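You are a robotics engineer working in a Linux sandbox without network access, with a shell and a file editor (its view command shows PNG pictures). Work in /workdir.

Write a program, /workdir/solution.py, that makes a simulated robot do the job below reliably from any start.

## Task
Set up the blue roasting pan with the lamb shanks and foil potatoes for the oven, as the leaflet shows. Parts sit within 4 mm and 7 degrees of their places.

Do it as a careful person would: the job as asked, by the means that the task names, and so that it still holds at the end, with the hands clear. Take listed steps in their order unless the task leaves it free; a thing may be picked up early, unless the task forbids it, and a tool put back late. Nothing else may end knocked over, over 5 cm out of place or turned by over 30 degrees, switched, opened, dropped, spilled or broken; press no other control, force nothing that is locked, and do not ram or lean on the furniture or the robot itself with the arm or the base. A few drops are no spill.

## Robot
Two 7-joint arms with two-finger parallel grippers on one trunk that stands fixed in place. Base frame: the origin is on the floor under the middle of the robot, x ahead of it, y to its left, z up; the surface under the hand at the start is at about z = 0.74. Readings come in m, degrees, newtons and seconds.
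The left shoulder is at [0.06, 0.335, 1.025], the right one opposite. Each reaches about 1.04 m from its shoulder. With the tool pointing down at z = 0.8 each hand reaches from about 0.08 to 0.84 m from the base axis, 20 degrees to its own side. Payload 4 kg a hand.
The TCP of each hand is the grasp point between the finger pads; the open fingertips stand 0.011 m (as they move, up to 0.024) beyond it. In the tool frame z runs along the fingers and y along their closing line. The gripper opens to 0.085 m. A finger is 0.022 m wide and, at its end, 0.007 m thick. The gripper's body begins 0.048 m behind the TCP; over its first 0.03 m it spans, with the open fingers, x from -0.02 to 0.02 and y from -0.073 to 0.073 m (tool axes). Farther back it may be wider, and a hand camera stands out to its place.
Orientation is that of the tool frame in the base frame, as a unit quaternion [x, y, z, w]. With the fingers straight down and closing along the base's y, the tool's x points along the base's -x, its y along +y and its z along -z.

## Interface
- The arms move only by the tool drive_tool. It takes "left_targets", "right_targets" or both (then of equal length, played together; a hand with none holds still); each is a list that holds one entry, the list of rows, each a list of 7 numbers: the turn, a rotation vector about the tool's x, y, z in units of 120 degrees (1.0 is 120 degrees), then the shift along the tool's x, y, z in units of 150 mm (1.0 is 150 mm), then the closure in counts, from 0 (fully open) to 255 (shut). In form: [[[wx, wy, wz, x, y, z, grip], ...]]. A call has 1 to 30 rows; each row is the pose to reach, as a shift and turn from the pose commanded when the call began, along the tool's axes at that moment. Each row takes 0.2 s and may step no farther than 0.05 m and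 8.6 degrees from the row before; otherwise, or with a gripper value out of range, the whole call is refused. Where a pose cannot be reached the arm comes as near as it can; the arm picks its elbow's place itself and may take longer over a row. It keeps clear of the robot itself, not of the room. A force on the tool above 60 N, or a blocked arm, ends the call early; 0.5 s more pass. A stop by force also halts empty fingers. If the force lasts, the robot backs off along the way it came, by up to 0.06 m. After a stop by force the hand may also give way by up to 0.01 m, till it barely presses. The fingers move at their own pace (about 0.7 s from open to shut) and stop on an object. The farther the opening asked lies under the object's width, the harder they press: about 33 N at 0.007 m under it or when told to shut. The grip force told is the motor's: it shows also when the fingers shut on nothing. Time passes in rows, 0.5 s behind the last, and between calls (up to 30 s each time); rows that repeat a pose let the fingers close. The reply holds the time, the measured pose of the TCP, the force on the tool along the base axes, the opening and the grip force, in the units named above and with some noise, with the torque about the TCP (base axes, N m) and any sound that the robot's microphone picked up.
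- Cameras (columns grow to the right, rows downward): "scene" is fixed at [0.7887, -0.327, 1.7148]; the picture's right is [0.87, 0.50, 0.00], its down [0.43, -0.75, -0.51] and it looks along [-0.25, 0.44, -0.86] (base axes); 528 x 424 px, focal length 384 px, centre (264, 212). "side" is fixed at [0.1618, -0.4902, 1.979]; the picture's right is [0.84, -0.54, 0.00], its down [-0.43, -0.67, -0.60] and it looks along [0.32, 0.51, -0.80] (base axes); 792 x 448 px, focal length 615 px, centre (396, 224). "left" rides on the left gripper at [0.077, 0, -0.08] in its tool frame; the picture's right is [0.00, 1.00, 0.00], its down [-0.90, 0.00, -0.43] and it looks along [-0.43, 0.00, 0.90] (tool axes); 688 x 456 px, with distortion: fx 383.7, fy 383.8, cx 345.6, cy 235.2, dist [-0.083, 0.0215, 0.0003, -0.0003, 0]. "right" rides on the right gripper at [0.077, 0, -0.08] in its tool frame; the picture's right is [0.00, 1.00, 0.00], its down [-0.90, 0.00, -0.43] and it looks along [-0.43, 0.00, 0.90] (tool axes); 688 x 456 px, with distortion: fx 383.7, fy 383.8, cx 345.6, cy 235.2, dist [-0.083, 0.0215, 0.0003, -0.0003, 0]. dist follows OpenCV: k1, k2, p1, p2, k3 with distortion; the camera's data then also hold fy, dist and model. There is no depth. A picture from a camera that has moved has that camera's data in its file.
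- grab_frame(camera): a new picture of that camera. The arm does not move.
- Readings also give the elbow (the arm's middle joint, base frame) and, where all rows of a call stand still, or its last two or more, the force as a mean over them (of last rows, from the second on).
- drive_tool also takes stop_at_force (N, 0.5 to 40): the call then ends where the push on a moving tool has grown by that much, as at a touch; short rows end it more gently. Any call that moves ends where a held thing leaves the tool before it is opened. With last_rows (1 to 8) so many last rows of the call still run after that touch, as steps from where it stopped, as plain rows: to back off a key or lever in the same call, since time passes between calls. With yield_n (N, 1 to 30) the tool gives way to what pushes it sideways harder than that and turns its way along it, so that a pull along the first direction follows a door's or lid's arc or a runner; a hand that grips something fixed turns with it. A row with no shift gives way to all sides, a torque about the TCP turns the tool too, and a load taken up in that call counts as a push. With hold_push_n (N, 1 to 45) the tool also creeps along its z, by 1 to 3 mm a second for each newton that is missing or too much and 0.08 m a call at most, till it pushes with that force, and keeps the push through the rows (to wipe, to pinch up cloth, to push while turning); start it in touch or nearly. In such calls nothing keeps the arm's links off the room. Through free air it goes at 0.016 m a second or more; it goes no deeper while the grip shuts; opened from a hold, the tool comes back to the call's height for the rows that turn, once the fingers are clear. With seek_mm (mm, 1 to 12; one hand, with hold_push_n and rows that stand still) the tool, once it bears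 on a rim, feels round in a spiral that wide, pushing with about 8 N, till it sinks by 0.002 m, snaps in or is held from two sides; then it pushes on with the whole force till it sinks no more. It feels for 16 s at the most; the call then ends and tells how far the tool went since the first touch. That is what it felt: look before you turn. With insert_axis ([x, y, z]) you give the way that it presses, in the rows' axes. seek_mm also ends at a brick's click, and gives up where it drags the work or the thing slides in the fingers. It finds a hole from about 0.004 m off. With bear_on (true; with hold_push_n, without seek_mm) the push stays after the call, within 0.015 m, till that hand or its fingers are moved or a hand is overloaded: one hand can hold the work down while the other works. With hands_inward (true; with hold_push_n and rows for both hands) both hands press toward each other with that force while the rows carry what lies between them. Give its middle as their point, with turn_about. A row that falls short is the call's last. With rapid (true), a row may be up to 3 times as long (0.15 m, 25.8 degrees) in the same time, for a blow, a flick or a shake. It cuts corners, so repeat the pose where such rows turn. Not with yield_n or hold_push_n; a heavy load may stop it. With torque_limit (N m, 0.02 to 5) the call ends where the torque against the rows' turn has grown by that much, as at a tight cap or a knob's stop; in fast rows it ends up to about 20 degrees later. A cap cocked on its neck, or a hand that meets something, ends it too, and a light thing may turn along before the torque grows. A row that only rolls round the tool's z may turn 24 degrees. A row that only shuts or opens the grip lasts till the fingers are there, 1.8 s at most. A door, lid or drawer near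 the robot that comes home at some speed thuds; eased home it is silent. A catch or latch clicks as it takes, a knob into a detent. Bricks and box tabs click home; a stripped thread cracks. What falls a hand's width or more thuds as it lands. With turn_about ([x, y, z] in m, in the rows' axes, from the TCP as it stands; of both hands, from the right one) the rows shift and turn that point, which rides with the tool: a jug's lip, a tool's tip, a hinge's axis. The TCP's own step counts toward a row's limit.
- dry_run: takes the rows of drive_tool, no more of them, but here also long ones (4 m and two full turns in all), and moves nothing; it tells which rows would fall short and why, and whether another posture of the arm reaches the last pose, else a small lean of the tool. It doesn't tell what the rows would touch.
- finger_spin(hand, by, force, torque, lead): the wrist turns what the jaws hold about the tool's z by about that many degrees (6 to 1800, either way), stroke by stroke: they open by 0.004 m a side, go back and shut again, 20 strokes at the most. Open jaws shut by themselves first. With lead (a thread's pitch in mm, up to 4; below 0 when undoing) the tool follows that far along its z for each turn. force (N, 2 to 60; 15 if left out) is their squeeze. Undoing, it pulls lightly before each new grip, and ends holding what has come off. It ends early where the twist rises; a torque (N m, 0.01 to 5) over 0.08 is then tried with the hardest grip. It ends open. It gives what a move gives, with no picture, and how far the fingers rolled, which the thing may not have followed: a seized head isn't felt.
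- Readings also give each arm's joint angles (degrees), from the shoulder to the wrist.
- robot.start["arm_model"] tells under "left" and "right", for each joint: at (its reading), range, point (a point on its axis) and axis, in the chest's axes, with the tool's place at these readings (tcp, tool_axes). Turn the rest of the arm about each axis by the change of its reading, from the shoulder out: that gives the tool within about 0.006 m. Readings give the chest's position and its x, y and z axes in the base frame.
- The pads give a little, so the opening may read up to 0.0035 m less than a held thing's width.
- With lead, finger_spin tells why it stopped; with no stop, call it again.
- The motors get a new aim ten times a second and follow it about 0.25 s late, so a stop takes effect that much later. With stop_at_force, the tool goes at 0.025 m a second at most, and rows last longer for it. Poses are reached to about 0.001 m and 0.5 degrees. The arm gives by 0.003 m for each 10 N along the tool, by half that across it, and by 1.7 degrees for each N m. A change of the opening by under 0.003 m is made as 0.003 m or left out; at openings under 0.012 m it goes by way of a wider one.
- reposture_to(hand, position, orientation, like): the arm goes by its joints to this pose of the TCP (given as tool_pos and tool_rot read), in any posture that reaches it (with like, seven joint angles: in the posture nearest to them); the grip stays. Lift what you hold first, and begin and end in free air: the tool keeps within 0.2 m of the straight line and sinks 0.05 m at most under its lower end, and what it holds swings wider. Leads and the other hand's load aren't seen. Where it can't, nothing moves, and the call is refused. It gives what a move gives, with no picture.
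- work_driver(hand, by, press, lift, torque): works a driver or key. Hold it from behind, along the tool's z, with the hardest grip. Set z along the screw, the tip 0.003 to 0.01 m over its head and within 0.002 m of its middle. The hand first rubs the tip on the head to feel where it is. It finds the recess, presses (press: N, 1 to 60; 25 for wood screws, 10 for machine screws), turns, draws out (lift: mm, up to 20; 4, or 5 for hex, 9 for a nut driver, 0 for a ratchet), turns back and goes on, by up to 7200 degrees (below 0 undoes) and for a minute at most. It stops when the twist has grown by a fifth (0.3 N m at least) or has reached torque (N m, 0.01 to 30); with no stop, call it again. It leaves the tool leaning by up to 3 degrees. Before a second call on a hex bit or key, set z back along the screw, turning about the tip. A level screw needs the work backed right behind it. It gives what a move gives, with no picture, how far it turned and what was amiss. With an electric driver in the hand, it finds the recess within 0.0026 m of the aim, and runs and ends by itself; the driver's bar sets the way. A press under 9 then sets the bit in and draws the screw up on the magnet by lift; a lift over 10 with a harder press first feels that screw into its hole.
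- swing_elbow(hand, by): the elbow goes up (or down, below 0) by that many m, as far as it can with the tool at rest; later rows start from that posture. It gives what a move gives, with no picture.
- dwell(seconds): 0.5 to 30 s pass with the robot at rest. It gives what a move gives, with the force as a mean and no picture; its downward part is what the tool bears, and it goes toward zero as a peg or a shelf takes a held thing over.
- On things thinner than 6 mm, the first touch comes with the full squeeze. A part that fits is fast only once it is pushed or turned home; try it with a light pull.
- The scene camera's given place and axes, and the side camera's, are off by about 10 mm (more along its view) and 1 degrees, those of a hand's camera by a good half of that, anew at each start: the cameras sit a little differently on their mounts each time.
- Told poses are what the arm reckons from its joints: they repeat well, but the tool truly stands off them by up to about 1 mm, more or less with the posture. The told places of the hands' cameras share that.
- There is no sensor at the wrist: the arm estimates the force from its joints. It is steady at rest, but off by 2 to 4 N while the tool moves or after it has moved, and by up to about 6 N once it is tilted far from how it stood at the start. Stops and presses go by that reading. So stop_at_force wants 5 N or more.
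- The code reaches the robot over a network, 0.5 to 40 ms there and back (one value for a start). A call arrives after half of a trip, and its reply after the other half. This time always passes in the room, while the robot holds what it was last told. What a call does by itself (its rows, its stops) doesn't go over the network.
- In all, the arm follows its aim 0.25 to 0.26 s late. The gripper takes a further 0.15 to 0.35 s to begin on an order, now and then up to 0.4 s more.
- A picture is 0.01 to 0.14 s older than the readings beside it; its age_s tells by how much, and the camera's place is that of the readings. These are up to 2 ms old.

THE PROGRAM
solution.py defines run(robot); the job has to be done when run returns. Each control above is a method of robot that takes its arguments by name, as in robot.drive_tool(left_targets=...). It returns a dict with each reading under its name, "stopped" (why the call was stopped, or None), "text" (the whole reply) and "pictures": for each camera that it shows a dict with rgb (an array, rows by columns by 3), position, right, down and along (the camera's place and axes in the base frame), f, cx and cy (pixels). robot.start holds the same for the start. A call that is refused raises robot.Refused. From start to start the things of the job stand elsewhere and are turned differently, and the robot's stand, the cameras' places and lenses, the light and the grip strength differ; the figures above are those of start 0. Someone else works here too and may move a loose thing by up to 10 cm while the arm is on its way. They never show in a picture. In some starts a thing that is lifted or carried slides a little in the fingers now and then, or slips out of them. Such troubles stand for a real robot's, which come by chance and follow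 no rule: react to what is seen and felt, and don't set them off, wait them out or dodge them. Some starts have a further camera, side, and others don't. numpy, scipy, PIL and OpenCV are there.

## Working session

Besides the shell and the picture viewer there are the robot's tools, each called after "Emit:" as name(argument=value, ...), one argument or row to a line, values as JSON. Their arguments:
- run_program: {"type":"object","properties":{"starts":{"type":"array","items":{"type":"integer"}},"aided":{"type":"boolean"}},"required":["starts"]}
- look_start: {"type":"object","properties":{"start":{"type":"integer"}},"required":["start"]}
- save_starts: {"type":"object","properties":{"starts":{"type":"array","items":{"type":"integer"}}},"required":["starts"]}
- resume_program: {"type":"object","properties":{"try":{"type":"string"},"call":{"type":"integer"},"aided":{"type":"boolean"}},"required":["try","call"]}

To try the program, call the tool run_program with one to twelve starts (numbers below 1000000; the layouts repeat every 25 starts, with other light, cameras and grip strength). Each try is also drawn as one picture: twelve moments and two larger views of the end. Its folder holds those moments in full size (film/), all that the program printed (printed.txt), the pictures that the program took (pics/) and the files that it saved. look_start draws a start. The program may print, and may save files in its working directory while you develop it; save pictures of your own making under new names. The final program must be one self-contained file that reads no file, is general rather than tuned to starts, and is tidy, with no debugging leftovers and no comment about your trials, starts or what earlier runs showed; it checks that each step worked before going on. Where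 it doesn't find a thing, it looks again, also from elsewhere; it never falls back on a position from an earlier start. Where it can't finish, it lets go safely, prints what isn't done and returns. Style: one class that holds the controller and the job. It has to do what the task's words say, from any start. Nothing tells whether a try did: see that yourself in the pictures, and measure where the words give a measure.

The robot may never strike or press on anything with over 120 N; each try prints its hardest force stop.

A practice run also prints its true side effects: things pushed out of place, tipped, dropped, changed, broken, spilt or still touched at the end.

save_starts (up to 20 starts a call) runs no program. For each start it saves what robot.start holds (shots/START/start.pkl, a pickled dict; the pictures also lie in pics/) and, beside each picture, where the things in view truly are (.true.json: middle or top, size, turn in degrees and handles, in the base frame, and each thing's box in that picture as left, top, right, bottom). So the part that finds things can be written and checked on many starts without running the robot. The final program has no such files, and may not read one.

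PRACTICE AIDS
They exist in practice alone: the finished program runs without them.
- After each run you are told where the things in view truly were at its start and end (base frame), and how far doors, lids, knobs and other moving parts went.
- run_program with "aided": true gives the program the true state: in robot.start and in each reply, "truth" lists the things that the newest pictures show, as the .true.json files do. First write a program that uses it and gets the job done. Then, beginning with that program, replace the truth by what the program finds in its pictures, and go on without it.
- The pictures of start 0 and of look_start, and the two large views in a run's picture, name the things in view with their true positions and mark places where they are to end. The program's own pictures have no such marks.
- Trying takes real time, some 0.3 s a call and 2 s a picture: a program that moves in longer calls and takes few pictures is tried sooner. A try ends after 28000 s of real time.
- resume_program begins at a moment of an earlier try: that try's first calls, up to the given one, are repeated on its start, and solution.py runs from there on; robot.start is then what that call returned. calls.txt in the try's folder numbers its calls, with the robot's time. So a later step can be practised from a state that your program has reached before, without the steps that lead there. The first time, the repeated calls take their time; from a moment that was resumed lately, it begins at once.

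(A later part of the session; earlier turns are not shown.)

```bash
cd /workdir; sed -n 1,360p src/p5*.py
```

```text
# ---------------------------------------------------------------- the job

class Stuck(Exception):
    """The job cannot go on."""


class RoastingJob:
    """Drives the left arm and its camera, keeps track of the parts, and works through the leaflet."""

    def __init__(self, robot):
        self.robot = robot
        self.reply = robot.start
        self.opening = OPEN
        self.leeway = BRUSH
        self.mount = np.eye(4)
        self.overview = []
        self.wood = self.pan = self.top = self.bare = self.held = self.last_seen = None
        self.room = [box((-1000, 2000), (-2000, 2000), (0, TABLE / MM))]
        self.seats = [Record(kind=kind, place=place, yaw=yaw, pose=None, part=None, tries=0) for kind, place, yaw in SEATS]
        self.parts = [Record(kind=kind, pose=None, picture=None, failed=[])
                      for kind in KINDS for seat in self.seats if seat.kind == kind]

    def run(self):
        try:
            self.make_room()
            self.calibrate()
            self.survey()
            self.fill_seats()
            for _ in range(3):
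                self.review()
                if not self.open_seats():
                    break
                self.fill_seats()
        except (Stuck, self.robot.Refused) as reason:
            print(f"Cannot go on: {reason}")
        finally:
            self.withdraw()
        for seat in self.open_seats():
            print(f"Not done: the {seat.kind} is not in its place at {seat.place[:2]} mm from the pan's middle.")
        if not self.open_seats():
            print("The pan is set up as the leaflet shows.")

    # ------------------------------------------------------------ moving

    def tool(self):
        pose = frame(self.reply["left_tool_pos"])
        pose[:3, :3] = Rotation.from_quat(self.reply["left_tool_rot"]).as_matrix()
        return pose

    def stance(self):
        """The tool's stance, with the yaw counted as the wrist is wound."""
        return stance_of(self.tool(), bearing(self.tool()[:3, 3]) - self.reply["left_joint angles"][6])

    def drive(self, poses, **options):
        back, rows = inverse(self.tool()), []
        self.last_seen = None
        for pose in poses:
            turn = Rotation.from_matrix((back @ pose)[:3, :3]).as_rotvec(degrees=True)
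            rows.append(np.r_[turn / 120, (back @ pose)[:3, 3] / 0.15, 255 * (1 - self.opening / OPEN)].tolist())
        self.reply = self.robot.drive_tool(left_targets=[rows], **options)
        return not self.reply["stopped"]

    def follow(self, stances, step, **options):
        """Goes through the stances; False if something stopped the arm on its way."""
        path = path_through([self.stance()] + stances, step)
        for first in range(0, len(path), 22):
            if not self.drive([pose_of(stance) for stance in path[first:first + 22]], **options):
                return False
        return True

    def move(self, goal, step=0.02, **options):
        return self.follow([eased(stance_of(goal, self.stance()[3]))], step, **options)

    def set_fingers(self, opening):
        self.opening = opening
        self.drive([self.tool()])

    def travel(self, goal, load=None):
        """Goes up, across and down to the goal, by way of open space if the direct way is tight."""
        start, end = self.stance(), eased(stance_of(goal, bearing(goal[:3, 3]) + 8))
        height = TABLE + 0.13 if load is None else max(start[2], end[2])
        up, over = (eased(np.r_[stance[:2], max(stance[2], height), stance[3:]]) for stance in (start, end))
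        way = [up, over, end]
        if self.top:
            limits = [self.pan[0, 3], self.top.left - 0.17]
            detour = [np.r_[np.minimum(stance[:2], limits), stance[2:]] for stance in (up, over)]
            points = hand_points(OPEN) if load is None else np.vstack([hand_points(OPEN), load])
            gaps = [gap(apply(pose_of(stance), points), self.room) for stance in path_through([up, over], 0.03)]
            if min(gaps) < 0.02 and norm(up - over) > 0.05:
                way = [up, *detour, over, end]
        return self.follow(way, 0.04 if load is None else 0.025)

    def make_room(self):
        """Parks the right arm, and brings the left one into a posture that serves the whole top."""
        self.robot.reposture_to(hand="right", position=[0.35, -0.42, 1.08], orientation=[1, 0, 0, 0],
                                like=[-15, 0, 0, 100, 0, 80, 15])
        pose = pose_of([0.5, SHOULDER[1], 1.08, 0, 18, 0])
        self.reply = self.robot.reposture_to(hand="left", position=pose[:3, 3].tolist(), like=[0, 15, 0, 95, 0, 55, 0],
                                             orientation=Rotation.from_matrix(pose[:3, :3]).as_quat().tolist())

    def withdraw(self):
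        try:
            if self.held:
                self.put_back(*self.held)
            self.travel(pose_of([0.45, SHOULDER[1], 1.05, 0, 10, 0]))
        except self.robot.Refused as reason:
            print(f"The arm stays where it is: {reason}")

    # ------------------------------------------------------------ looking

    def snap(self):
        shot = self.robot.grab_frame(camera="left")["pictures"]["left"]
        picture = develop(shot, self.tool(), min(self.reply["left_opening"], OPEN))
        picture.pose = picture.told @ self.mount
        return picture

    def look_at(self, target, distance=0.24, slant=(0, 0)):
        """A picture from straight above the target, or at a slant, as nearly as reach and room allow."""
        options = itertools.product((0, 30, -30, 60, -60, 90, -90), range(-30, 41, 10), range(-30, 31, 10))
        for turn, *more in sorted(options, key=lambda option: norm(option[1:]) + 0.12 * abs(option[0])):
            yaw = bearing(target) + turn
            pose = aimed_at(target, distance, yaw, 25 * towards(yaw)[:2] + slant + more)
            if reachable(pose) and gap(apply(pose, hand_points(OPEN)), self.room) > 0.025:
                self.opening = OPEN
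                self.travel(pose)
                break
        return self.snap()

    def look_round(self, offsets, distance):
        return [self.look_at(self.pan[:3, 3] + [x, y, 0], distance) for x, y in offsets]

    def calibrate(self):
        """Finds the pan, and on it both its exact place and how the camera sits on the hand."""
        pictures = []
        for x, y in FIRST_LOOKS:
            self.travel(pose_of([x, y, 1.1, 0, 28, 0]))
            pictures.append(self.snap())
            top = np.c_[spread_over(range(400, 600, 10), range(0, 600, 10)), np.full(20 * 60, TABLE)]
            self.wood = np.nanmedian(np.vstack([tones_at(picture, top) for picture in pictures]), axis=0)
            rough = pan_in(colour_map(pictures, self.wood, "blue", (0.35, 1.0, -0.2, 0.8), TABLE + 0.045))
            if rough is not None and self.measure_pan(rough, pictures):
                return
        raise Stuck("the pan is not to be seen")

    def measure_pan(self, rough, pictures):
        for yaw, lean, distance in ((0, 25, 0.3), (-80, 12, 0.28), (80, 12, 0.28), (0, 0, 0.22)):
            self.travel(aimed_at(rough[:3, 3], distance, yaw, (lean, 0)))
            pictures.append(self.snap())
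        fit = fit_outline(pictures[-5:], [PAN_LINING], PAN_WALLS,
                          lambda u, picture: inverse(nudged(picture.told, u[6:])) @ nudged(rough, u[:6]),
                          [0.01, 0.01, 0.001, 2, 0, 0, 0.006, 0.006, 0.009, 0.7, 0.7, 0.7], (30, 20, 10, 5),
                          swell=8 * MM, cue=BLUE_RIM)
        if fit.match < 0.5:
            return False
        self.mount = nudged(np.eye(4), fit.unknowns[6:])
        for picture in pictures:
            picture.pose = picture.told @ self.mount
        pan = moved_to(nudged(rough, fit.unknowns[:6]), [*nudged(rough, fit.unknowns[:6])[:2, 3], rough[2, 3]])

        def shows_frame(pose):
            return known_mean(np.array([likeness("blue", tones_at(picture, apply(pose, PAN_FRAME)) - self.wood)
                                        for picture in pictures]))

        self.pan = max(pan, pan @ frame(yaw=180), key=shows_frame)
        for seat in self.seats:
            seat.pose = self.pan @ frame(np.array(seat.place) * MM, seat.yaw)
        self.overview = pictures[-5:]
        return True

    def measure_room(self):
        """Finds where the top ends: at its front edge, at the wall on the left, and at the leaflet behind the pan."""
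        x, y = self.pan[:2, 3]
        front = x - 0.12 - end_of_top(self.overview, self.wood, np.array([x - 0.12, y, TABLE]), 180, 0.5, 0.6)
        left = y + 0.16 + end_of_top(self.overview, self.wood, np.array([x - 0.15, y + 0.16, TABLE]), 90, 0.5, 0.6)
        back = x + 0.11 + end_of_top(self.overview, self.wood, np.array([x + 0.11, y + 0.03, TABLE]), 0, 0.16, 0.2)
        self.top = Record(front=front, left=left, area=(front + 0.006, 1.06, y - 0.62, left))
        wall = box((0, 1500), ((left + WALL_GAP) / MM, 2000), (700, 2000))
        leaflet, far_corner = (solid([(back / MM + dx, side / MM, TABLE / MM + dz) for side in sides
                                      for dx, dz in ((-4, 0), (136, 270), (220, 0))])
                               for sides in ((y - 0.215, left), (y - 1.0, y - 0.51)))
        self.room[1:] = placed(self.pan, PAN_WALLS) + [wall, leaflet, far_corner]

    def survey(self):
        """Looks over the top for the parts."""
        self.measure_room()
        self.overview += self.look_round(SURVEY, 0.4)
        self.measure_room()
        for part in self.parts:
            part.pose = self.recognise(part, self.overview, self.top.area, LIKELY)
        for part in self.parts:
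            if part.pose is None:
                self.locate(part)
        seen, self.bare = (colour_map(self.overview, self.wood, "wood", self.top.area, TABLE, blockers)
                           for blockers in ((), self.obstacles()[len(self.room):]))
        self.bare.cells[np.isfinite(seen.cells) & np.isnan(self.bare.cells)] = 1

    # ------------------------------------------------------------ finding and measuring

    def in_pan(self, pose, margin=0.0):
        return (np.abs(apply(inverse(self.pan), pose[:3, 3])[:2]) < np.array([0.107, 0.15]) + margin).all()

    def others(self, *parts):
        return [other for other in self.parts if other.pose is not None and not any(other is part for part in parts)]

    def obstacles(self, *parts):
        return self.room + [piece for other in self.others(*parts) for piece in placed(other.pose, KINDS[other.kind].solids)]

    def lying(self, kind, pose, picture):
        """The pose, flat and at the height of what it lies on: the pan's floor, the rack, the board or the top."""
        if self.in_pan(pose):
            floor = PAN_FLOOR + (RACK_FLOOR if kind == "potato" and apply(inverse(self.pan), pose[:3, 3])[1] < 0 else 0)
        else:
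            ring = np.c_[oval(42, 42, 24) + pose[:2, 3], np.full(24, TABLE + BOARD)]
            tone = tones_at(picture, ring) - self.wood
            floor = BOARD if np.nansum(likeness("red", tone)) > np.nansum(likeness("wood", tone)) else 0
        return resting(KINDS[kind], pose, TABLE + floor)

    def measure(self, part, guess, pictures, tumbled=False, level=False):
        """The part's pose near a guess, and how well the pictures agree with it (0 to 1).

        With level, it keeps the height and tilt of the guess.
        """
        kind, foil = KINDS[part.kind], part.kind == "potato"
        if foil and not self.in_pan(guess):
            pose = None if tumbled else fit_foil(pictures[0], self.wood, guess)
            return (guess, 0.0) if pose is None else (pose, 0.9)
        spread = np.array(kind.tumbled if tumbled else kind.spread) * [MM, MM, MM * (not level), 1, not level, not level]
        posture, blockers = posture_of(kind, guess), self.obstacles(part)[1:]
        fit = fit_outline(pictures, posture.edges, kind.solids,
                          lambda u, picture: inverse(picture.pose) @ nudged_level(guess, u), spread,
                          (36, 22, 12, 6) if tumbled else (14, 6), blockers,
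                          cue=DARK_RIM if foil else None, rim=posture is kind.side)
        pose = nudged_level(guess, fit.unknowns)
        colour = np.nan_to_num(colour_share(pictures[0], self.wood, kind, pose, blockers), nan=0.4)
        return pose, fit.match * min(1.0, fit.share / 0.35) * ramp(colour, 0.1, 0.5)

    def seeds(self, part, pictures, area, guess):
        """Rough poses at which the part may be: where its colour and shape show, at the guess, in a seat nearby."""
        kind, blockers = KINDS[part.kind], self.obstacles(part)[1:]
        plan = colour_map(pictures, self.wood, kind.colour, area, TABLE + kind.level, blockers)
        seeds = best_matches(plan, kind.stencil, 5)
        if kind.side:
            seeds += [(pose @ frame(yaw=yaw, roll=kind.side.roll), score)
                      for pose, score in best_matches(plan, kind.side.stencil, 3) for yaw in (0, 180)]
        seeds.sort(key=lambda seed: -seed[1])
        if guess is not None:
            seeds += [(guess, 0)] + [(seat.pose, 0) for seat in self.open_seats(part) if apart(seat.pose, guess) < 0.1]
            if part.kind == "potato" and self.in_pan(guess, 0.05):
                plan = colour_map(pictures, self.wood, "bright", self.area_round(self.pan, 0.15), plan.height, blockers)
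                seeds += [(pose, 0) for pose, _ in best_matches(plan, RIM_STENCIL, 8) if self.in_pan(pose)]
        return seeds

    def recognise(self, part, pictures, area, certainty, guess=None, refuted=()):
        """The pose in the area at which the pictures show the part best, or None if none has that certainty.

        A part that does not lie flat anywhere is tried as having tumbled on to something.
        """
        kind, blockers, finds = KINDS[part.kind], self.obstacles(part)[1:], []

        def attempt(seed, showing, score=0.0, tumbled=False):
            pose, match = self.measure(part, seed, showing, tumbled)
            if part.kind == "potato" and not self.in_pan(pose):
                match = max(match * (1 + 0.1 * score), 0.44 * score)
            if gap(pose[None, :3, 3], blockers) > 8 * MM and sum(apart(pose, place) < 0.02 for place in refuted) < 2:
                merit = match - 0.07 * tumbled - (0 if guess is None else min(apart(pose, guess), 0.1))
                finds.append(Record(pose=pose, match=match, merit=merit, seed=seed, showing=showing))
                finds.sort(key=lambda find: -find.merit)

        for seed, score in self.seeds(part, pictures, area, guess):
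            showing = sorted((picture for picture in pictures if shows(picture, seed[:3, 3])),
                             key=lambda picture: apart(picture.pose, seed))[:2]
            if showing:
                attempt(self.lying(part.kind, seed, showing[0]), showing, score)
                if seed is guess:
                    attempt(seed, showing, tumbled=askew(kind, seed) > 4)
        if finds and finds[0].match < kind.match + 0.12:
            for find, rise in itertools.product(finds[:4], (0.012, 0.04)):
                sight = find.showing[0].pose[:3, 3] - find.seed[:3, 3]
                attempt(shifted(find.seed, sight * rise / sight[2]), find.showing, tumbled=True)
        return finds[0].pose if finds and finds[0].match > certainty * kind.match else None

    def searches(self, pose):
        """Ever wider sets of pictures in which to search for a part that was last known at this pose."""
        if pose is not None:
            if self.in_pan(pose, 0.05):
                for offset in PAN_QUARTERS:
                    yield self.look_round([offset], 0.26)
            yield [self.look_at(pose[:3, 3], 0.38)]
        for offsets in (SURVEY, WIDER_SURVEY):
            pictures = self.look_round(offsets, 0.4)
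            yield pictures
            yield pictures

    def locate(self, part):
        """Measures a part from straight above; where it is not there, searches for it."""
        last, guess, refuted = part.pose, part.pose, []
        searches = self.searches(last)
        part.pose = None
        while len(refuted) < 14:
            if guess is None:
                pictures = next(searches, None)
                if pictures is None:
                    break
                guess = self.recognise(part, pictures, self.top.area, LIKELY, last, refuted)
                continue
            picture = self.look_at(guess[:3, 3], 0.24 + 0.02 * (len(refuted) % 2))
            self.refresh(picture, self.others(part))
            found = self.recognise(part, [picture], self.area_round(guess), 1.0, guess)
            if found is not None and apart(found, guess) < 0.03:
                part.pose, part.picture = self.refine(part, found, picture), picture
                self.last_seen = part
                self.book(part)
                return
            refuted.append(guess)
            guess = found if found is not None else self.recognise(part, [picture], self.area_round(guess), LIKELY, guess, refuted + [guess])
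        raise Stuck(f"a {part.kind} is not to be found")

    def refine(self, part, pose, picture):
        """The pose of a part that a picture shows from above, brought into line with what it lies on."""
        kind, pictures = KINDS[part.kind], [picture]
        pose = self.sunk(part, pose, picture)
        if tilt(pose) > 4 or abs(pose - self.lying(part.kind, pose, picture))[2, 3] > 6 * MM:
            across = towards(heading(pose[:3, 0]) + 90)[:2]
            pictures += [self.look_at(pose[:3, 3], 0.24, slant * across) for slant in (-28, 28)]
            pose = self.sunk(part, self.measure_tumbled(part, pose, pictures), picture)
        flat = self.lying(part.kind, pose, picture)
        if askew(kind, pose) > 5 or abs(pose - flat)[2, 3] > 4.5 * MM:
            return pose
        return self.measure(part, flat, pictures, level=not (kind.fitted and self.in_pan(pose)))[0]

    def sunk(self, part, pose, picture):
        """The pose of a potato let down on to what is under it, as its outline tells its height poorly."""
        if part.kind == "potato":
            flat, points, below = self.lying(part.kind, pose, picture), surface([POTATO], 5 * MM), self.obstacles(part)
            while pose[2, 3] > flat[2, 3] and gap(apply(raised(pose, -MM), points), below[1:]) > -3 * MM:
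                pose = raised(pose, -MM)
            if pose[2, 3] < flat[2, 3] + 2 * MM:
                return flat
        return pose

    def measure_tumbled(self, part, pose, pictures):
        """The pose of a part that does not stand level, from pictures taken from above and from either side."""
        guesses = [pose]
        if KINDS[part.kind].side:
            upright = pose @ frame(roll=-math.degrees(math.atan2(pose[2, 1], pose[2, 2])))
            guesses += [upright @ frame(roll=roll) for roll in (-100, -65, -30, 0, 30, 65, 100)]
        guesses = [self.measure(part, guess, pictures, True)[0] for guess in guesses]
        return max((self.measure(part, guess, pictures, True) for guess in guesses), key=lambda found: found[1])[0]

    def area_round(self, pose, half=0.22):
        (x, y), area = pose[:2, 3], self.top.area
        return max(x - half, area[0]), x + half, y - half, min(y + half, area[3])

    def refresh(self, picture, parts):
        """Measures afresh those parts that the picture shows from above; one that has shifted loses its seat."""
        for part in parts:
            if apart(picture.pose, part.pose) < 0.09 and shows(picture, part.pose[:3, 3], 70):
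                kind, seat = KINDS[part.kind], self.seat_of(part)
```

```bash
cd /workdir; sed -n 361,700p src/p5*.py
```

```text
                pose, match = self.measure(part, part.pose, [picture], level=True)
                if match > LIKELY * kind.match:
                    part.pose = pose
                if seat and (match < LIKELY * kind.match or not self.sits(part, seat, 1.2)):
                    seat.part = None

    # ------------------------------------------------------------ keeping track of the seats

    def open_seats(self, part=None):
        return [seat for seat in self.seats
                if (seat.part is None or seat.part is part) and (part is None or seat.kind == part.kind)]

    def seat_of(self, part):
        return next((seat for seat in self.seats if seat.part is part), None)

    def sits(self, part, seat, leniency=1.0):
        offset = inverse(seat.pose) @ part.pose
        turn = wrap(heading(offset[:3, 0]), 180 if KINDS[part.kind].stencil.twofold else 360)
        leniency = max(leniency, 1.2 if seat.tries > 2 else 1.0)
        return norm(offset[:2, 3]) < 3 * MM * leniency and max(abs(turn), tilt(offset)) < 4.8 * leniency and abs(offset[2, 3]) < 5 * MM

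    def book(self, part):
        for seat in self.open_seats(part):
            seat.part = part if self.sits(part, seat) else None

    # ------------------------------------------------------------ planning

    def plan(self, part, goals, grips=None, ignoring=(), drops=(0,)):
        """The easiest way to take a part and to let it go at one of the goals, or None if there is no room.

        It may be let go from one of the drops above the goal, where the fingers have more room.
        """
        kind = KINDS[part.kind]
        flips = [frame(yaw=yaw) for yaw in ((0, 180) if kind.stencil.twofold else (0,))]
        start = steadied(kind, part.pose)
        options = []
        for grip, flip, goal, other_flip in itertools.product(grips or kind.grips, flips, goals, flips):
            pick, place = start @ flip @ grip.pose, goal @ other_flip @ grip.pose
            turns = [wrap(heading(pose[:3, 0]) - bearing(pose[:3, 3])) for pose in (pick, place)]
            if grips and abs(turns[0] - turns[1]) > 45:
                continue
            if all(reachable(pose) and reachable(raised(pose, 0.075), 0.025) for pose in (pick, place)):
                cost = grip.cost + 0.05 * norm(turns, 1) + 40 * sum(grip is failed for failed in part.failed)
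                options.append(Record(cost=cost, grip=grip, hold=flip @ grip.pose, pick=pick, place=place, goal=goal))
        around = self.obstacles(part, *ignoring)
        own = placed(start, kind.solids)
        lowest = min(piece.corners[:, 2].min() for piece in own)
        before = around + own + placed(frame([*start[:2, 3], lowest]), [box((-90, 90), (-90, 90), (-20, 0))])
        best = Record(cost=np.inf)
        for option in sorted(options, key=lambda option: option.cost):
            if option.cost >= best.cost:
                break
            cost, option.opening = min((crowding(approach(option.pick), opening, before, self.leeway), opening)
                                       for opening in option.grip.openings)
            option.cost += cost
            if option.cost < best.cost:
                after = around + placed(option.goal, kind.solids)
                cost, option.release, option.drop = min(
                    (crowding(approach(raised(option.place, drop)), opening, after, self.leeway) + 8 * drop / MM,
                     opening, drop) for opening in option.grip.openings for drop in drops)
                lifts = [raised(pose, rise) for pose in (option.pick, option.place) for rise in (0.012, 0.03)]
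                option.cost += cost + crowding(lifts, option.grip.width, around, self.leeway) / 2
                best = min(best, option, key=lambda option: option.cost)
        return best if best.cost < np.inf else None

    def plan_into(self, part, seat, ignoring=()):
        """The plan for a seat, if no loose part lies in it."""
        kind = KINDS[part.kind]
        loose = [piece for other in self.others(part, *ignoring) if not self.seat_of(other)
                 for piece in placed(other.pose, KINDS[other.kind].solids)]
        if gap(apply(seat.pose, surface(kind.solids, 6 * MM)), loose) < -self.leeway - 0.6 * MM:
            return None
        return self.plan(part, [seat.pose], ignoring=ignoring, drops=(0,) if kind.fitted else DROPS)

    def clearance(self, part, pose):
        return gap(apply(pose, surface(KINDS[part.kind].solids, 12 * MM)), self.obstacles(part)[1:], 0.07)

    def bare_spots(self, part):
        """Poses on the bare top with room all round them, the nearest first."""
        wood = cv2.blur(np.nan_to_num(self.bare.cells).astype(np.float32), (9, 9)) > 0.5
        margins = cv2.distanceTransform(np.pad(wood, 1).astype(np.uint8), cv2.DIST_L2, 3)[1:-1, 1:-1] * CELL
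        kind, corner = KINDS[part.kind], np.array([self.bare.xs[0], self.bare.ys[0]])
        flat, points = resting(kind, part.pose, TABLE), surface(kind.solids, 12 * MM)

        def free(spot):
            cells = np.clip((apply(spot, points)[:, :2] - corner) // CELL, 0, np.array(wood.shape) - 1).astype(int)
            return margins[tuple(cells.T)].min() > 0.025 and self.clearance(part, spot) > 0.033

        spots = [moved_to(flat, [x, y, flat[2, 3]]) for x in np.arange(self.top.front + 0.14, self.pan[0, 3] + 0.05, 0.025)
                 for y in np.arange(corner[1], self.top.left - 0.12, 0.025)]
        spots = sorted((spot for spot in spots if apart(spot, part.pose) > 0.06), key=lambda spot: apart(spot, part.pose))
        return list(itertools.islice(filter(free, spots), 2))

    # ------------------------------------------------------------ handling

    def holding(self, plan):
        return self.reply["left_opening"] > 0.25 * plan.grip.width

    def firm(self, plan):
        """Whether the fingers still hold the part where it has the planned width."""
        return abs(self.reply["left_opening"] - plan.grip.width) < 0.002 + 0.1 * plan.grip.width

    def back_off(self):
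        self.move(self.tool() @ frame([0, 0, -HOVER]), step=0.012)

    def close_in(self, part, plan):
        """Brings the fingers to a part, unless a look from close by shows that it has been moved."""
        kind = KINDS[part.kind]
        self.opening = plan.opening
        self.travel(plan.pick @ frame([0, 0, -HOVER]))
        if kind.fitted or not self.in_pan(part.pose):
            picture = self.snap()
            pose, match = self.measure(part, part.pose, [picture])
            if match < LIKELY * kind.match or apart(pose, part.pose) > 9 * MM:
                return False
            part.pose = self.measure(part, part.pose, [part.picture, picture], level=True)[0]
            plan.pick = steadied(kind, part.pose) @ plan.hold
        self.move(plan.pick @ frame([0, 0, -0.04]))
        self.move(plan.pick, stop_at_force=10)
        return True

    def take(self, part, plan):
        if self.close_in(part, plan):
            if norm((self.tool() - plan.pick)[:3, 3]) < 4 * MM:
                self.set_fingers(0)
                if self.firm(plan):
                    self.held = part, plan
                    return True
                self.set_fingers(plan.opening)
            self.back_off()
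        part.failed.append(plan.grip)
        return False

    def carry(self, part, plan, place):
        """Brings what the hand holds to above a place, higher if it dangles; False if it has slipped out."""
        load = apply(inverse(plan.hold), surface(KINDS[part.kind].solids, 12 * MM))

        def lifted(pose):
            height = TABLE + CARRY + (0 if self.firm(plan) else 0.06)
            return raised(pose, max(0, height - apply(pose, load)[:, 2].min()))

        for _ in range(3):
            arrived = self.move(lifted(self.tool())) and self.holding(plan) and self.travel(lifted(place), load)
            if arrived or not self.holding(plan):
                break
        return arrived and self.holding(plan)

    def lower(self, part, plan, place, drop=0):
        """Lowers what the hand holds until it bears, or to the drop above that; False if it stays too high."""
        def short():
            return self.tool()[2, 3] - place[2, 3]

        fitted = KINDS[part.kind].fitted
        bottom = raised(place, -2 * MM if fitted else -6 * MM)
        arrived = self.move(raised(place, drop or 8 * MM), stop_at_force=8)
        if drop:
            return short() < drop + 4 * MM
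        if arrived:
            self.move(bottom, step=1.6 * MM, stop_at_force=6)
        if short() > 2.5 * MM and self.holding(plan):
            if fitted and self.in_pan(place):
                down = (self.tool()[:3, :3].T @ [0, 0, -1]).tolist()
                self.drive([self.tool()] * 2, hold_push_n=12, seek_mm=4, insert_axis=down)
            else:
                self.move(bottom, step=1.6 * MM, stop_at_force=7)
        if short() > 9 * MM:
            return False
        if not fitted and self.holding(plan):
            # What has slid in leaning fingers bears early, and lies aside by a matching amount.
            slide = UP - place[2, 1] * place[:3, 1]
            aside = shifted(place, slide / slide[2] * short())
            self.drive([raised(self.tool(), 3 * MM), raised(aside, 3 * MM), raised(aside, 1.5 * MM)])
        return True

    def let_go(self, part, plan, opening):
        part.pose = self.tool() @ inverse(plan.hold)
        self.set_fingers(min(max(opening, self.reply["left_opening"] + 3.3 * MM), OPEN))
        self.held = None
        self.back_off()

    def put_back(self, part, plan):
        """Sets what the hand holds down where it came from, or on the bare top if that was the pan."""
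        spots = self.bare_spots(part) if self.in_pan(part.pose) else []
        place = shifted(plan.pick, (spots[0] - part.pose)[:3, 3]) if spots else plan.pick
        if self.carry(part, plan, place):
            self.lower(part, plan, place)
        self.let_go(part, plan, plan.opening)

    def transfer(self, part, plan):
        """Lifts a part to its goal, and looks where it has come to lie."""
        if self.take(part, plan):
            above = self.carry(part, plan, plan.place) and self.firm(plan)
            if above and self.lower(part, plan, plan.place, plan.drop) or not self.holding(plan):
                self.let_go(part, plan, plan.release)
            else:
                part.failed.append(plan.grip)
                self.put_back(part, plan)
        self.locate(part)

    def draw(self, part, goals, grips):
        """Slides a part to one of the goals without lifting it clear; False if there is no room for that."""
        plan = self.plan(part, goals, grips)
        if plan is None:
            return False
        if self.take(part, plan):
            way = [raised(plan.pick, 1.5 * MM), raised(plan.place, 1.5 * MM), raised(plan.place, 0.5 * MM)]
            self.follow([stance_of(pose, self.stance()[3]) for pose in way], 4 * MM, stop_at_force=20)
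            self.let_go(part, plan, plan.release)
        self.locate(part)
        return True

    def nudge(self, part, seat):
        """Slides home a part that lies flat and just off its seat; False if it cannot be done."""
        kind = KINDS[part.kind]
        near = apart(part.pose, seat.pose) < 15 * MM and abs(part.pose - seat.pose)[2, 3] < 4 * MM
        return near and kind.pinches and seat.tries % 5 and self.draw(part, [seat.pose], kind.pinches)

    def put_aside(self, part):
        """Moves a part to where it has room. A shank that cannot be lifted is drawn there by its bone."""
        plan = self.plan(part, self.bare_spots(part))
        if plan:
            self.transfer(part, plan)
            return True
        if part.kind != "shank" or self.in_pan(part.pose):
            return False
        ways = [[shifted(levelled(part.pose), distance * towards(angle)) for distance in (0.03, 0.06, 0.09)]
                for angle in range(-180, 180, 45)]
        goals = [way[-1] for way in ways if min(self.clearance(part, pose) for pose in way) > -2 * MM]
        return self.draw(part, sorted(goals, key=lambda goal: -self.clearance(part, goal))[:2], BONE_GRIPS)

    def stand_up(self, part):
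        """Rolls a thin part that lies flat on its side back on to its foot; False if there is no room for that."""
        kind = KINDS[part.kind]
        if posture_of(kind, part.pose) is kind or askew(kind, part.pose) > 4:
            return False
        arc = kind.side.arc @ frame(yaw=heading(-part.pose[:3, 2]) - 90)[:3, :3].T
        plan = self.plan(part, [shifted(steadied(kind, part.pose), arc[-1] + [0, 0, 2 * MM])], kind.side.presses)
        if plan is None:
            return False
        if self.close_in(part, plan):
            if not self.move(raised(plan.pick, -5.5 * MM), step=1 * MM, stop_at_force=5):
                self.move(raised(self.tool(), -2.2 * MM))
            self.drive([shifted(self.tool(), shift) for shift in arc])
            self.back_off()
        self.locate(part)
        return True

    # ------------------------------------------------------------ the steps

    def fill_seats(self):
        while self.open_seats():
            self.work_on(self.open_seats()[0])

    def work_on(self, seat):
        """Makes one attempt at a seat: the nearest thing to do for it is done, and its outcome is measured."""
        seat.tries += 1
        if seat.tries > 10:
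            raise Stuck(f"the {seat.kind} will not go into its place")
        loose = [part for part in self.parts if part.kind == seat.kind and not self.seat_of(part)]
        part = min(loose, key=lambda part: (not self.in_pan(part.pose), apart(part.pose, seat.pose)))
        if len(loose) > 1 and not self.in_pan(part.pose):
            part = self.easiest(loose, seat)
        if self.last_seen is not part:
            self.locate(part)
        if self.seat_of(part):
            return
        if KINDS[part.kind].fitted and tilt(part.pose) > 6 and (self.stand_up(part) or self.put_aside(part)):
            return
        if not self.nudge(part, seat):
            plan = self.plan_into(part, seat)
            if plan:
                self.transfer(part, plan)
            elif not self.make_way(part, seat):
                self.leeway += MM
                self.last_seen = None
                return
        self.leeway = BRUSH

    def easiest(self, parts, seat):
        """The part to take next: the one nearest to the wall, unless another is much easier to take."""
        parts = sorted(parts, key=lambda part: -part.pose[1, 3])
        costs = []
        for part in parts:
            plan = self.plan_into(part, seat)
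            costs.append(plan.cost if plan else 1000 + 100 * len(part.failed) + part.pose[1, 3])
            if costs[-1] < 130:
                break
        return parts[np.argmin(costs)]

    def make_way(self, part, seat):
        """Moves a part to where it is easier to take, or else moves what is in the way; False if nothing can be."""
        spots = self.bare_spots(part)
        stand_ins = [Record(kind=part.kind, pose=spot, failed=[]) for spot in spots[:1]]
        if any(self.plan_into(stand_in, seat, [part]) for stand_in in stand_ins):
            if self.put_aside(part):
                return True

            def freed(others):
                return self.plan(part, spots, ignoring=others)
        else:
            def freed(others):
                return self.plan_into((stand_ins + [part])[0], seat, others + [part])

        def distance(other):
            return min(apart(other.pose, part.pose), apart(other.pose, seat.pose))

        near = [other for other in self.others(part)
                if distance(other) < 0.18 and not (KINDS[other.kind].fitted and self.seat_of(other))]
        near.sort(key=lambda other: (self.seat_of(other) is not None, distance(other)))
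        for other in [other for other in near if freed([other])] or (near if freed(near) else []):
            self.locate(other)
            if self.put_aside(other):
                return True
        return False

    def review(self):
        """Looks at both halves of the pan once more; a part that has shifted loses its seat."""
        for y in (0.076, -0.077):
            self.refresh(self.look_at(apply(self.pan, [0, y, 0.028])), self.parts)


def run(robot):
    RoastingJob(robot).run()
```

```bash
cd /workdir; cat dev/trace.py dev/t_plan.py dev/odd.sh dev/show.sh dev/t_v.py; nproc
```

```text
# ======================= DEV ONLY =======================
import pickle as _pk, time as _time
np.set_printoptions(precision=1, suppress=True, linewidth=200)
_f = open('dev.txt', 'w')
_NAMES={'pan divider':('divider',90),'bone rest':('rest',0),'potato rack':('rack',90),'lamb shank':('shank',0),'foil-wrapped potato':('potato',0),'blue roasting pan':('pan',90)}
def log(*a): _f.write(' '.join(map(str, a)) + '\n'); _f.flush()
class Spy:
    def __init__(s, robot): s.r = robot; s.start = robot.start; s.Refused = robot.Refused; s.n = 0; s.truth = robot.start.get('truth'); s.t = 0; s.hook = None; s.pics = []
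    def __getattr__(s, name):
        def call(**k):
            o = getattr(s.r, name)(**k); s.n += 1; s.truth = o.get('truth', s.truth); s.t = o.get('time_s', s.t)
            if s.hook: s.hook(name)
            for l in o['text'].split('\n'):
                if not l.startswith(('time_s','left_','right_','chest','left joints','right joints','taken','stops so')) and l.strip(): log('      !', s.n, l[:190])
            return o
        return call
class Dev(RoastingJob):
    def true(s, kind, pose):
        L = [(frame(t['centre'], t['yaw'] + _NAMES[t['name']][1]), t) for t in (s.robot.truth or []) if _NAMES.get(t['name'], 'x')[0] == kind]
        if not L or pose is None: return ''
        T, t = min(L, key=lambda a: norm((a[0] - pose)[:3, 3])); D = inverse(levelled(pose)) @ T
        return 'TRUE-off %s %.0f tilt %s' % (D[:3, 3] * 1000, wrap(heading(D[:3, 0]), 360 if kind == 'shank' else 180), t['tilt'])
    def at(s, pose):
        return 'None' if pose is None else '%s %.1f%s' % ((pose - s.pan)[:3, 3] * 1000, heading(pose[:3, 0]), ' T%.0f' % tilt(pose) if 2 < tilt(pose) < 120 else '')
    def name(s, part): return '%s%d' % (part.kind, [p is part for p in s.parts].index(True))
    def L(s, *a): log('%3d t=%.0f' % (s.robot.n, s.robot.t), *a)
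    def snap(s):
        p = super().snap(); s.robot.pics.append((s.robot.n, sys._getframe(1).f_code.co_name + '/' + sys._getframe(2).f_code.co_name, s.robot.truth, s.tool(), s.reply['left_opening']))
        _pk.dump(s.robot.pics, open('log.pkl', 'wb')); return p
    def calibrate(s):
        super().calibrate(); s.L('pan', s.pan[:2, 3] * 1000, round(heading(s.pan[:3, 0]), 2), s.true('pan', s.pan), 'mount', s.mount[:3, 3] * 1000); _pk.dump((s.mount, s.pan, s.wood), open('cal.pkl', 'wb'))
    def survey(s):
        super().survey(); s.dump('survey'); s.L('top', round(s.top.front - s.pan[0, 3], 3), round(s.top.left - s.pan[1, 3], 3), [(p.kind, s.at(p.pose)) for p in s.parts])
    def measure(s, part, guess, pictures, tumbled=False, level=False):
        r = super().measure(part, guess, pictures, tumbled, level); c = sys._getframe(1).f_code.co_name
        if c in ('<genexpr>', '<listcomp>', 'measure_tumbled'): pass
        elif c != 'attempt': s.L('   ', c, s.name(part), len(pictures), s.at(r[0]), 'm%.2f' % r[1], s.true(part.kind, r[0]))
        else: s._m.append((r[1], r[0]))
        return r
    def recognise(s, part, pictures, area, certainty, *a):
        s._m = []; r = super().recognise(part, pictures, area, certainty, *a)
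        m = [x for x, p in s._m if p is r]; o = [x for x, p in s._m if r is None or apart(p, r) > 0.008]
        s.L('    see', s.name(part), len(pictures), certainty, s.at(r), 'm%.2f other %.2f' % (max(m + [0]), max(o + [0])), s.true(part.kind, r)); return r
    def take(s, part, plan):
        z = plan.grip.pose[:3, 2]
        s.L('take', s.name(part), 'c%.0f d%.0f x%d w%.0f o%.0f r%.0f (%d,%d)' % (plan.cost, plan.drop * 1000, plan.grip.point[0], plan.grip.width * 1000, plan.opening * 1000, plan.release * 1000, round(math.degrees(math.asin(z[0]))), round(math.degrees(math.asin(z[1])))), '->', s.at(plan.place @ inverse(plan.hold)))
        r = super().take(part, plan); s.L('  took' if r else '  NOT-TAKEN', s.reply['left_opening'], s.true(part.kind, s.tool() @ inverse(plan.hold))); return r
    def carry(s, part, plan, place):
        r = super().carry(part, plan, place); s.L('  carried' if r else '  SLIPPED', s.reply['left_opening'], s.at(s.tool()), s.true(part.kind, s.tool() @ inverse(plan.hold))); return r
    def lower(s, part, plan, place, drop=0):
        r = super().lower(part, plan, place, drop); s.L('  lowered' if r else '  BLOCKED', (s.tool() - place)[:3, 3] * 1000, s.reply['left_force'], s.reply['left_opening'], s.true(part.kind, place @ inverse(plan.hold))); return r
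    def book(s, part):
        super().book(part); seat = s.seat_of(part)
        if seat: s.L('SEATED', s.name(part), seat.place, (inverse(seat.pose) @ part.pose)[:3, 3] * 1000, s.true(part.kind, seat.pose))
    def measure_tumbled(s, part, *a):
        r = super().measure_tumbled(part, *a); s.L('  tumbled', s.name(part), s.at(r), s.true(part.kind, r)); return r
    def stand_up(s, part):
        s.L('STAND-UP?', s.name(part), s.at(part.pose)); r = super().stand_up(part); s.L('STAND-UP', r, s.at(part.pose), s.true(part.kind, part.pose)); return r
    def let_go(s, part, plan, opening):
        super().let_go(part, plan, opening); s.L('  released', s.reply['left_opening'], s.true(part.kind, plan.place @ inverse(plan.hold)))
    def watch(s, name):
        for t in s.robot.truth or []:
            if t['name'] not in _NAMES or s.pan is None: continue
            for seat in s.seats:
                if seat.kind == _NAMES[t['name']][0] and norm(seat.pose[:2, 3] - t['centre'][:2]) < 0.012 and seat.part:
                    c = np.array(t['centre']); old = getattr(seat, 'c', c); seat.c = c
                    if norm(c - old) > 0.0012: s.L('      PUSHED', seat.kind, seat.place, (c - old) * 1000, name, sys._getframe(3).f_code.co_name, sys._getframe(4).f_code.co_name, sys._getframe(5).f_code.co_name)
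    def dump(s, tag):
        _pk.dump(dict(pan=s.pan, top=s.top, room=s.room, bare=s.bare, wood=s.wood, mount=s.mount, parts=[(p.kind, p.pose) for p in s.parts], seats=[None if t.part is None else [p is t.part for p in s.parts].index(True) for t in s.seats]), open('state_%s.pkl' % tag, 'wb'))
    def final(s):
        out = []
        pan = [t for t in s.robot.start.get('truth', []) + (s.robot.truth or []) if t['name'] == 'blue roasting pan']
        for seat in s.seats:
            if pan and hasattr(seat, 'c'): out.append('%s(%.0f,%.0f)' % (seat.kind[:3], *((seat.c[:2] - pan[-1]['centre'][:2]) * 1000 - seat.place[:2])))
        log('FINAL', *out)
    def make_way(s, part, seat): s.L('MAKE-WAY', s.name(part)); s.dump(s.robot.n); return super().make_way(part, seat)
    def work_on(s, seat):
        s.rounds = getattr(s, 'rounds', 0) + 1
        if s.rounds > 45 or _time.process_time() > 400: raise Stuck('watchdog')
        s.L('== seat', seat.kind, seat.place, 'try', seat.tries + 1, 'cpu %.0f' % _time.process_time()); super().work_on(seat)
import sys
def run(robot):
    job = Dev(Spy(robot)); job.robot.hook = job.watch; job.run(); job.final(); log('END t', job.robot.t, 'calls', job.robot.n, 'pics', len(job.robot.pics), 'open', len(job.open_seats()), 'tries', [s.tries for s in job.seats])
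from lib import *
exec(open('/workdir/src/p5_job.py').read())
import json
sys.path.insert(0,'/workdir/dev'); from layouts import things
def world(i):
    T=things(i); J=RoastingJob(Record(start={}))
    b=[t for t in T if t['name']=='blue roasting pan']
    if not b: return None
    J.pan=frame([*b[0]['centre'][:2],0.745]); x,y=J.pan[:2,3]
    for s in J.seats: s.pose=J.pan@frame(np.array(s.place)*MM,s.yaw)
    left=y+.406; back=x+.152; J.top=Record(front=x-.462,left=left,area=(x-.456,1.06,y-.62,left))
    J.room[1:]=placed(J.pan,PAN_WALLS)+[box((0,1500),(left/MM+13,left/MM+300),(700,2000)),solid([(back/MM+dx,side/MM,TABLE/MM+dz) for side in (y-.215,left) for dx,dz in ((-4,0),(136,270),(220,0))])]
    xs,ys=np.arange(x-.456,1.06,CELL),np.arange(y-.62,left,CELL); J.bare=Record(xs=xs,ys=ys,cells=np.ones((len(xs),len(ys))))
    J.bare.cells[:,ys<y-.45]=0; J.bare.cells[np.ix_(abs(xs-x)<.11,abs(ys-y)<.17)]=0
    for t in T:
        if t['name'] in NAMES and NAMES[t['name']][0]!='pan':
            k,a=NAMES[t['name']]; L=[p for p in J.parts if p.kind==k and p.pose is None]
            if L: L[0].pose=frame(t['centre'],t['yaw']+a)
    return J
def desc(J,pl,part):
    h=pl.grip.pose; z=h[:3,2]
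    return "d%.0f "%(pl.drop*1000)+'c%.0f x%d w%.0f o%.0f r%.0f (%d,%d)'%(pl.cost,pl.grip.point[0],pl.grip.width*1000,pl.opening*1000,pl.release*1000,round(math.degrees(math.asin(z[0]))),round(math.degrees(math.asin(z[1]))))
if __name__=='__main__':
  for i in map(int,sys.argv[1:]):
    J=world(i)
    if J is None: print(i,'no pan'); continue
    o=[]; t0=time.time()
    for s in J.seats:
        loose=sorted([p for p in J.parts if p.kind==s.kind and p.pose is not None and not J.seat_of(p)],key=lambda p:-p.pose[1,3])
        if not loose:
            p=[p for p in J.parts if p.kind==s.kind and p.pose is None][0]; p.pose=s.pose; s.part=p; o.append('-'); continue
        p=J.easiest(loose,s); pl=J.plan_into(p,s)
        if not pl:
            o.append('!%s wall %.0f yaw %.0f'%(s.kind,(J.top.left-p.pose[1,3])*1000,heading(p.pose[:3,0])))
            a=J.plan(p,J.bare_spots(p)); o.append('aside '+(desc(J,a,p) if a else 'none'))
            b=J.plan(p,[shifted(p.pose,[0,-.07,0])],BONE_GRIPS) if s.kind=='shank' else None; o.append('bone '+(desc(J,b,p) if b else 'none'))
        elif len(sys.argv)<4 or pl.cost>110 or s.kind=='shank': o.append(s.kind[:3]+' '+desc(J,pl,p))
        p.pose=s.pose; s.part=p
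    print(i,' | '.join(o),'%.0fs'%(time.time()-t0))
#!/bin/bash
# only the unusual events
for r in "$@"; do echo "#### $r"; /workdir/dev/show.sh $r 120 | grep "SLIP\|BLOCK\|NOT-\|MAKE\|PUSHED\|FINAL\|END\|try [2-9]\|try 1[01]\| ! \|tumbled\|STAND-UP [TF]\|DROP\|None\|Error" ; done
#!/bin/bash
# show.sh run [width]  : condensed log
grep -v "genexpr\|close_in\|refresh\| take [a-z0-9]* [12] \|heard\|! .*stopped in row.*changed\|^ *[0-9]* t=[0-9]* top\| see [a-z0-9]* \(9\|15\) " /workdir/runs/$1/dev.txt | sed 's/TRUE-off/T/; s/ t=[0-9]*//; s/  */ /g; s/\[ /[/g; s/ \]/]/g; s/(left hand)//; s/; the commanded.*//' | cut -c1-${2:-120}
from lib import *
run=sys.argv[1]; ns=list(map(int,sys.argv[4:])); sh=S(run)
sel=[s for s in sh if s['n'] in ns]
mont([pic(s)['rgb'] for s in sel],int(sys.argv[2]),'../view/a.png',float(sys.argv[3]),labels=['%d %s'%(s['n'],s['tag']) for s in sel])
print([s['n'] for s in sh][:60])
2
```

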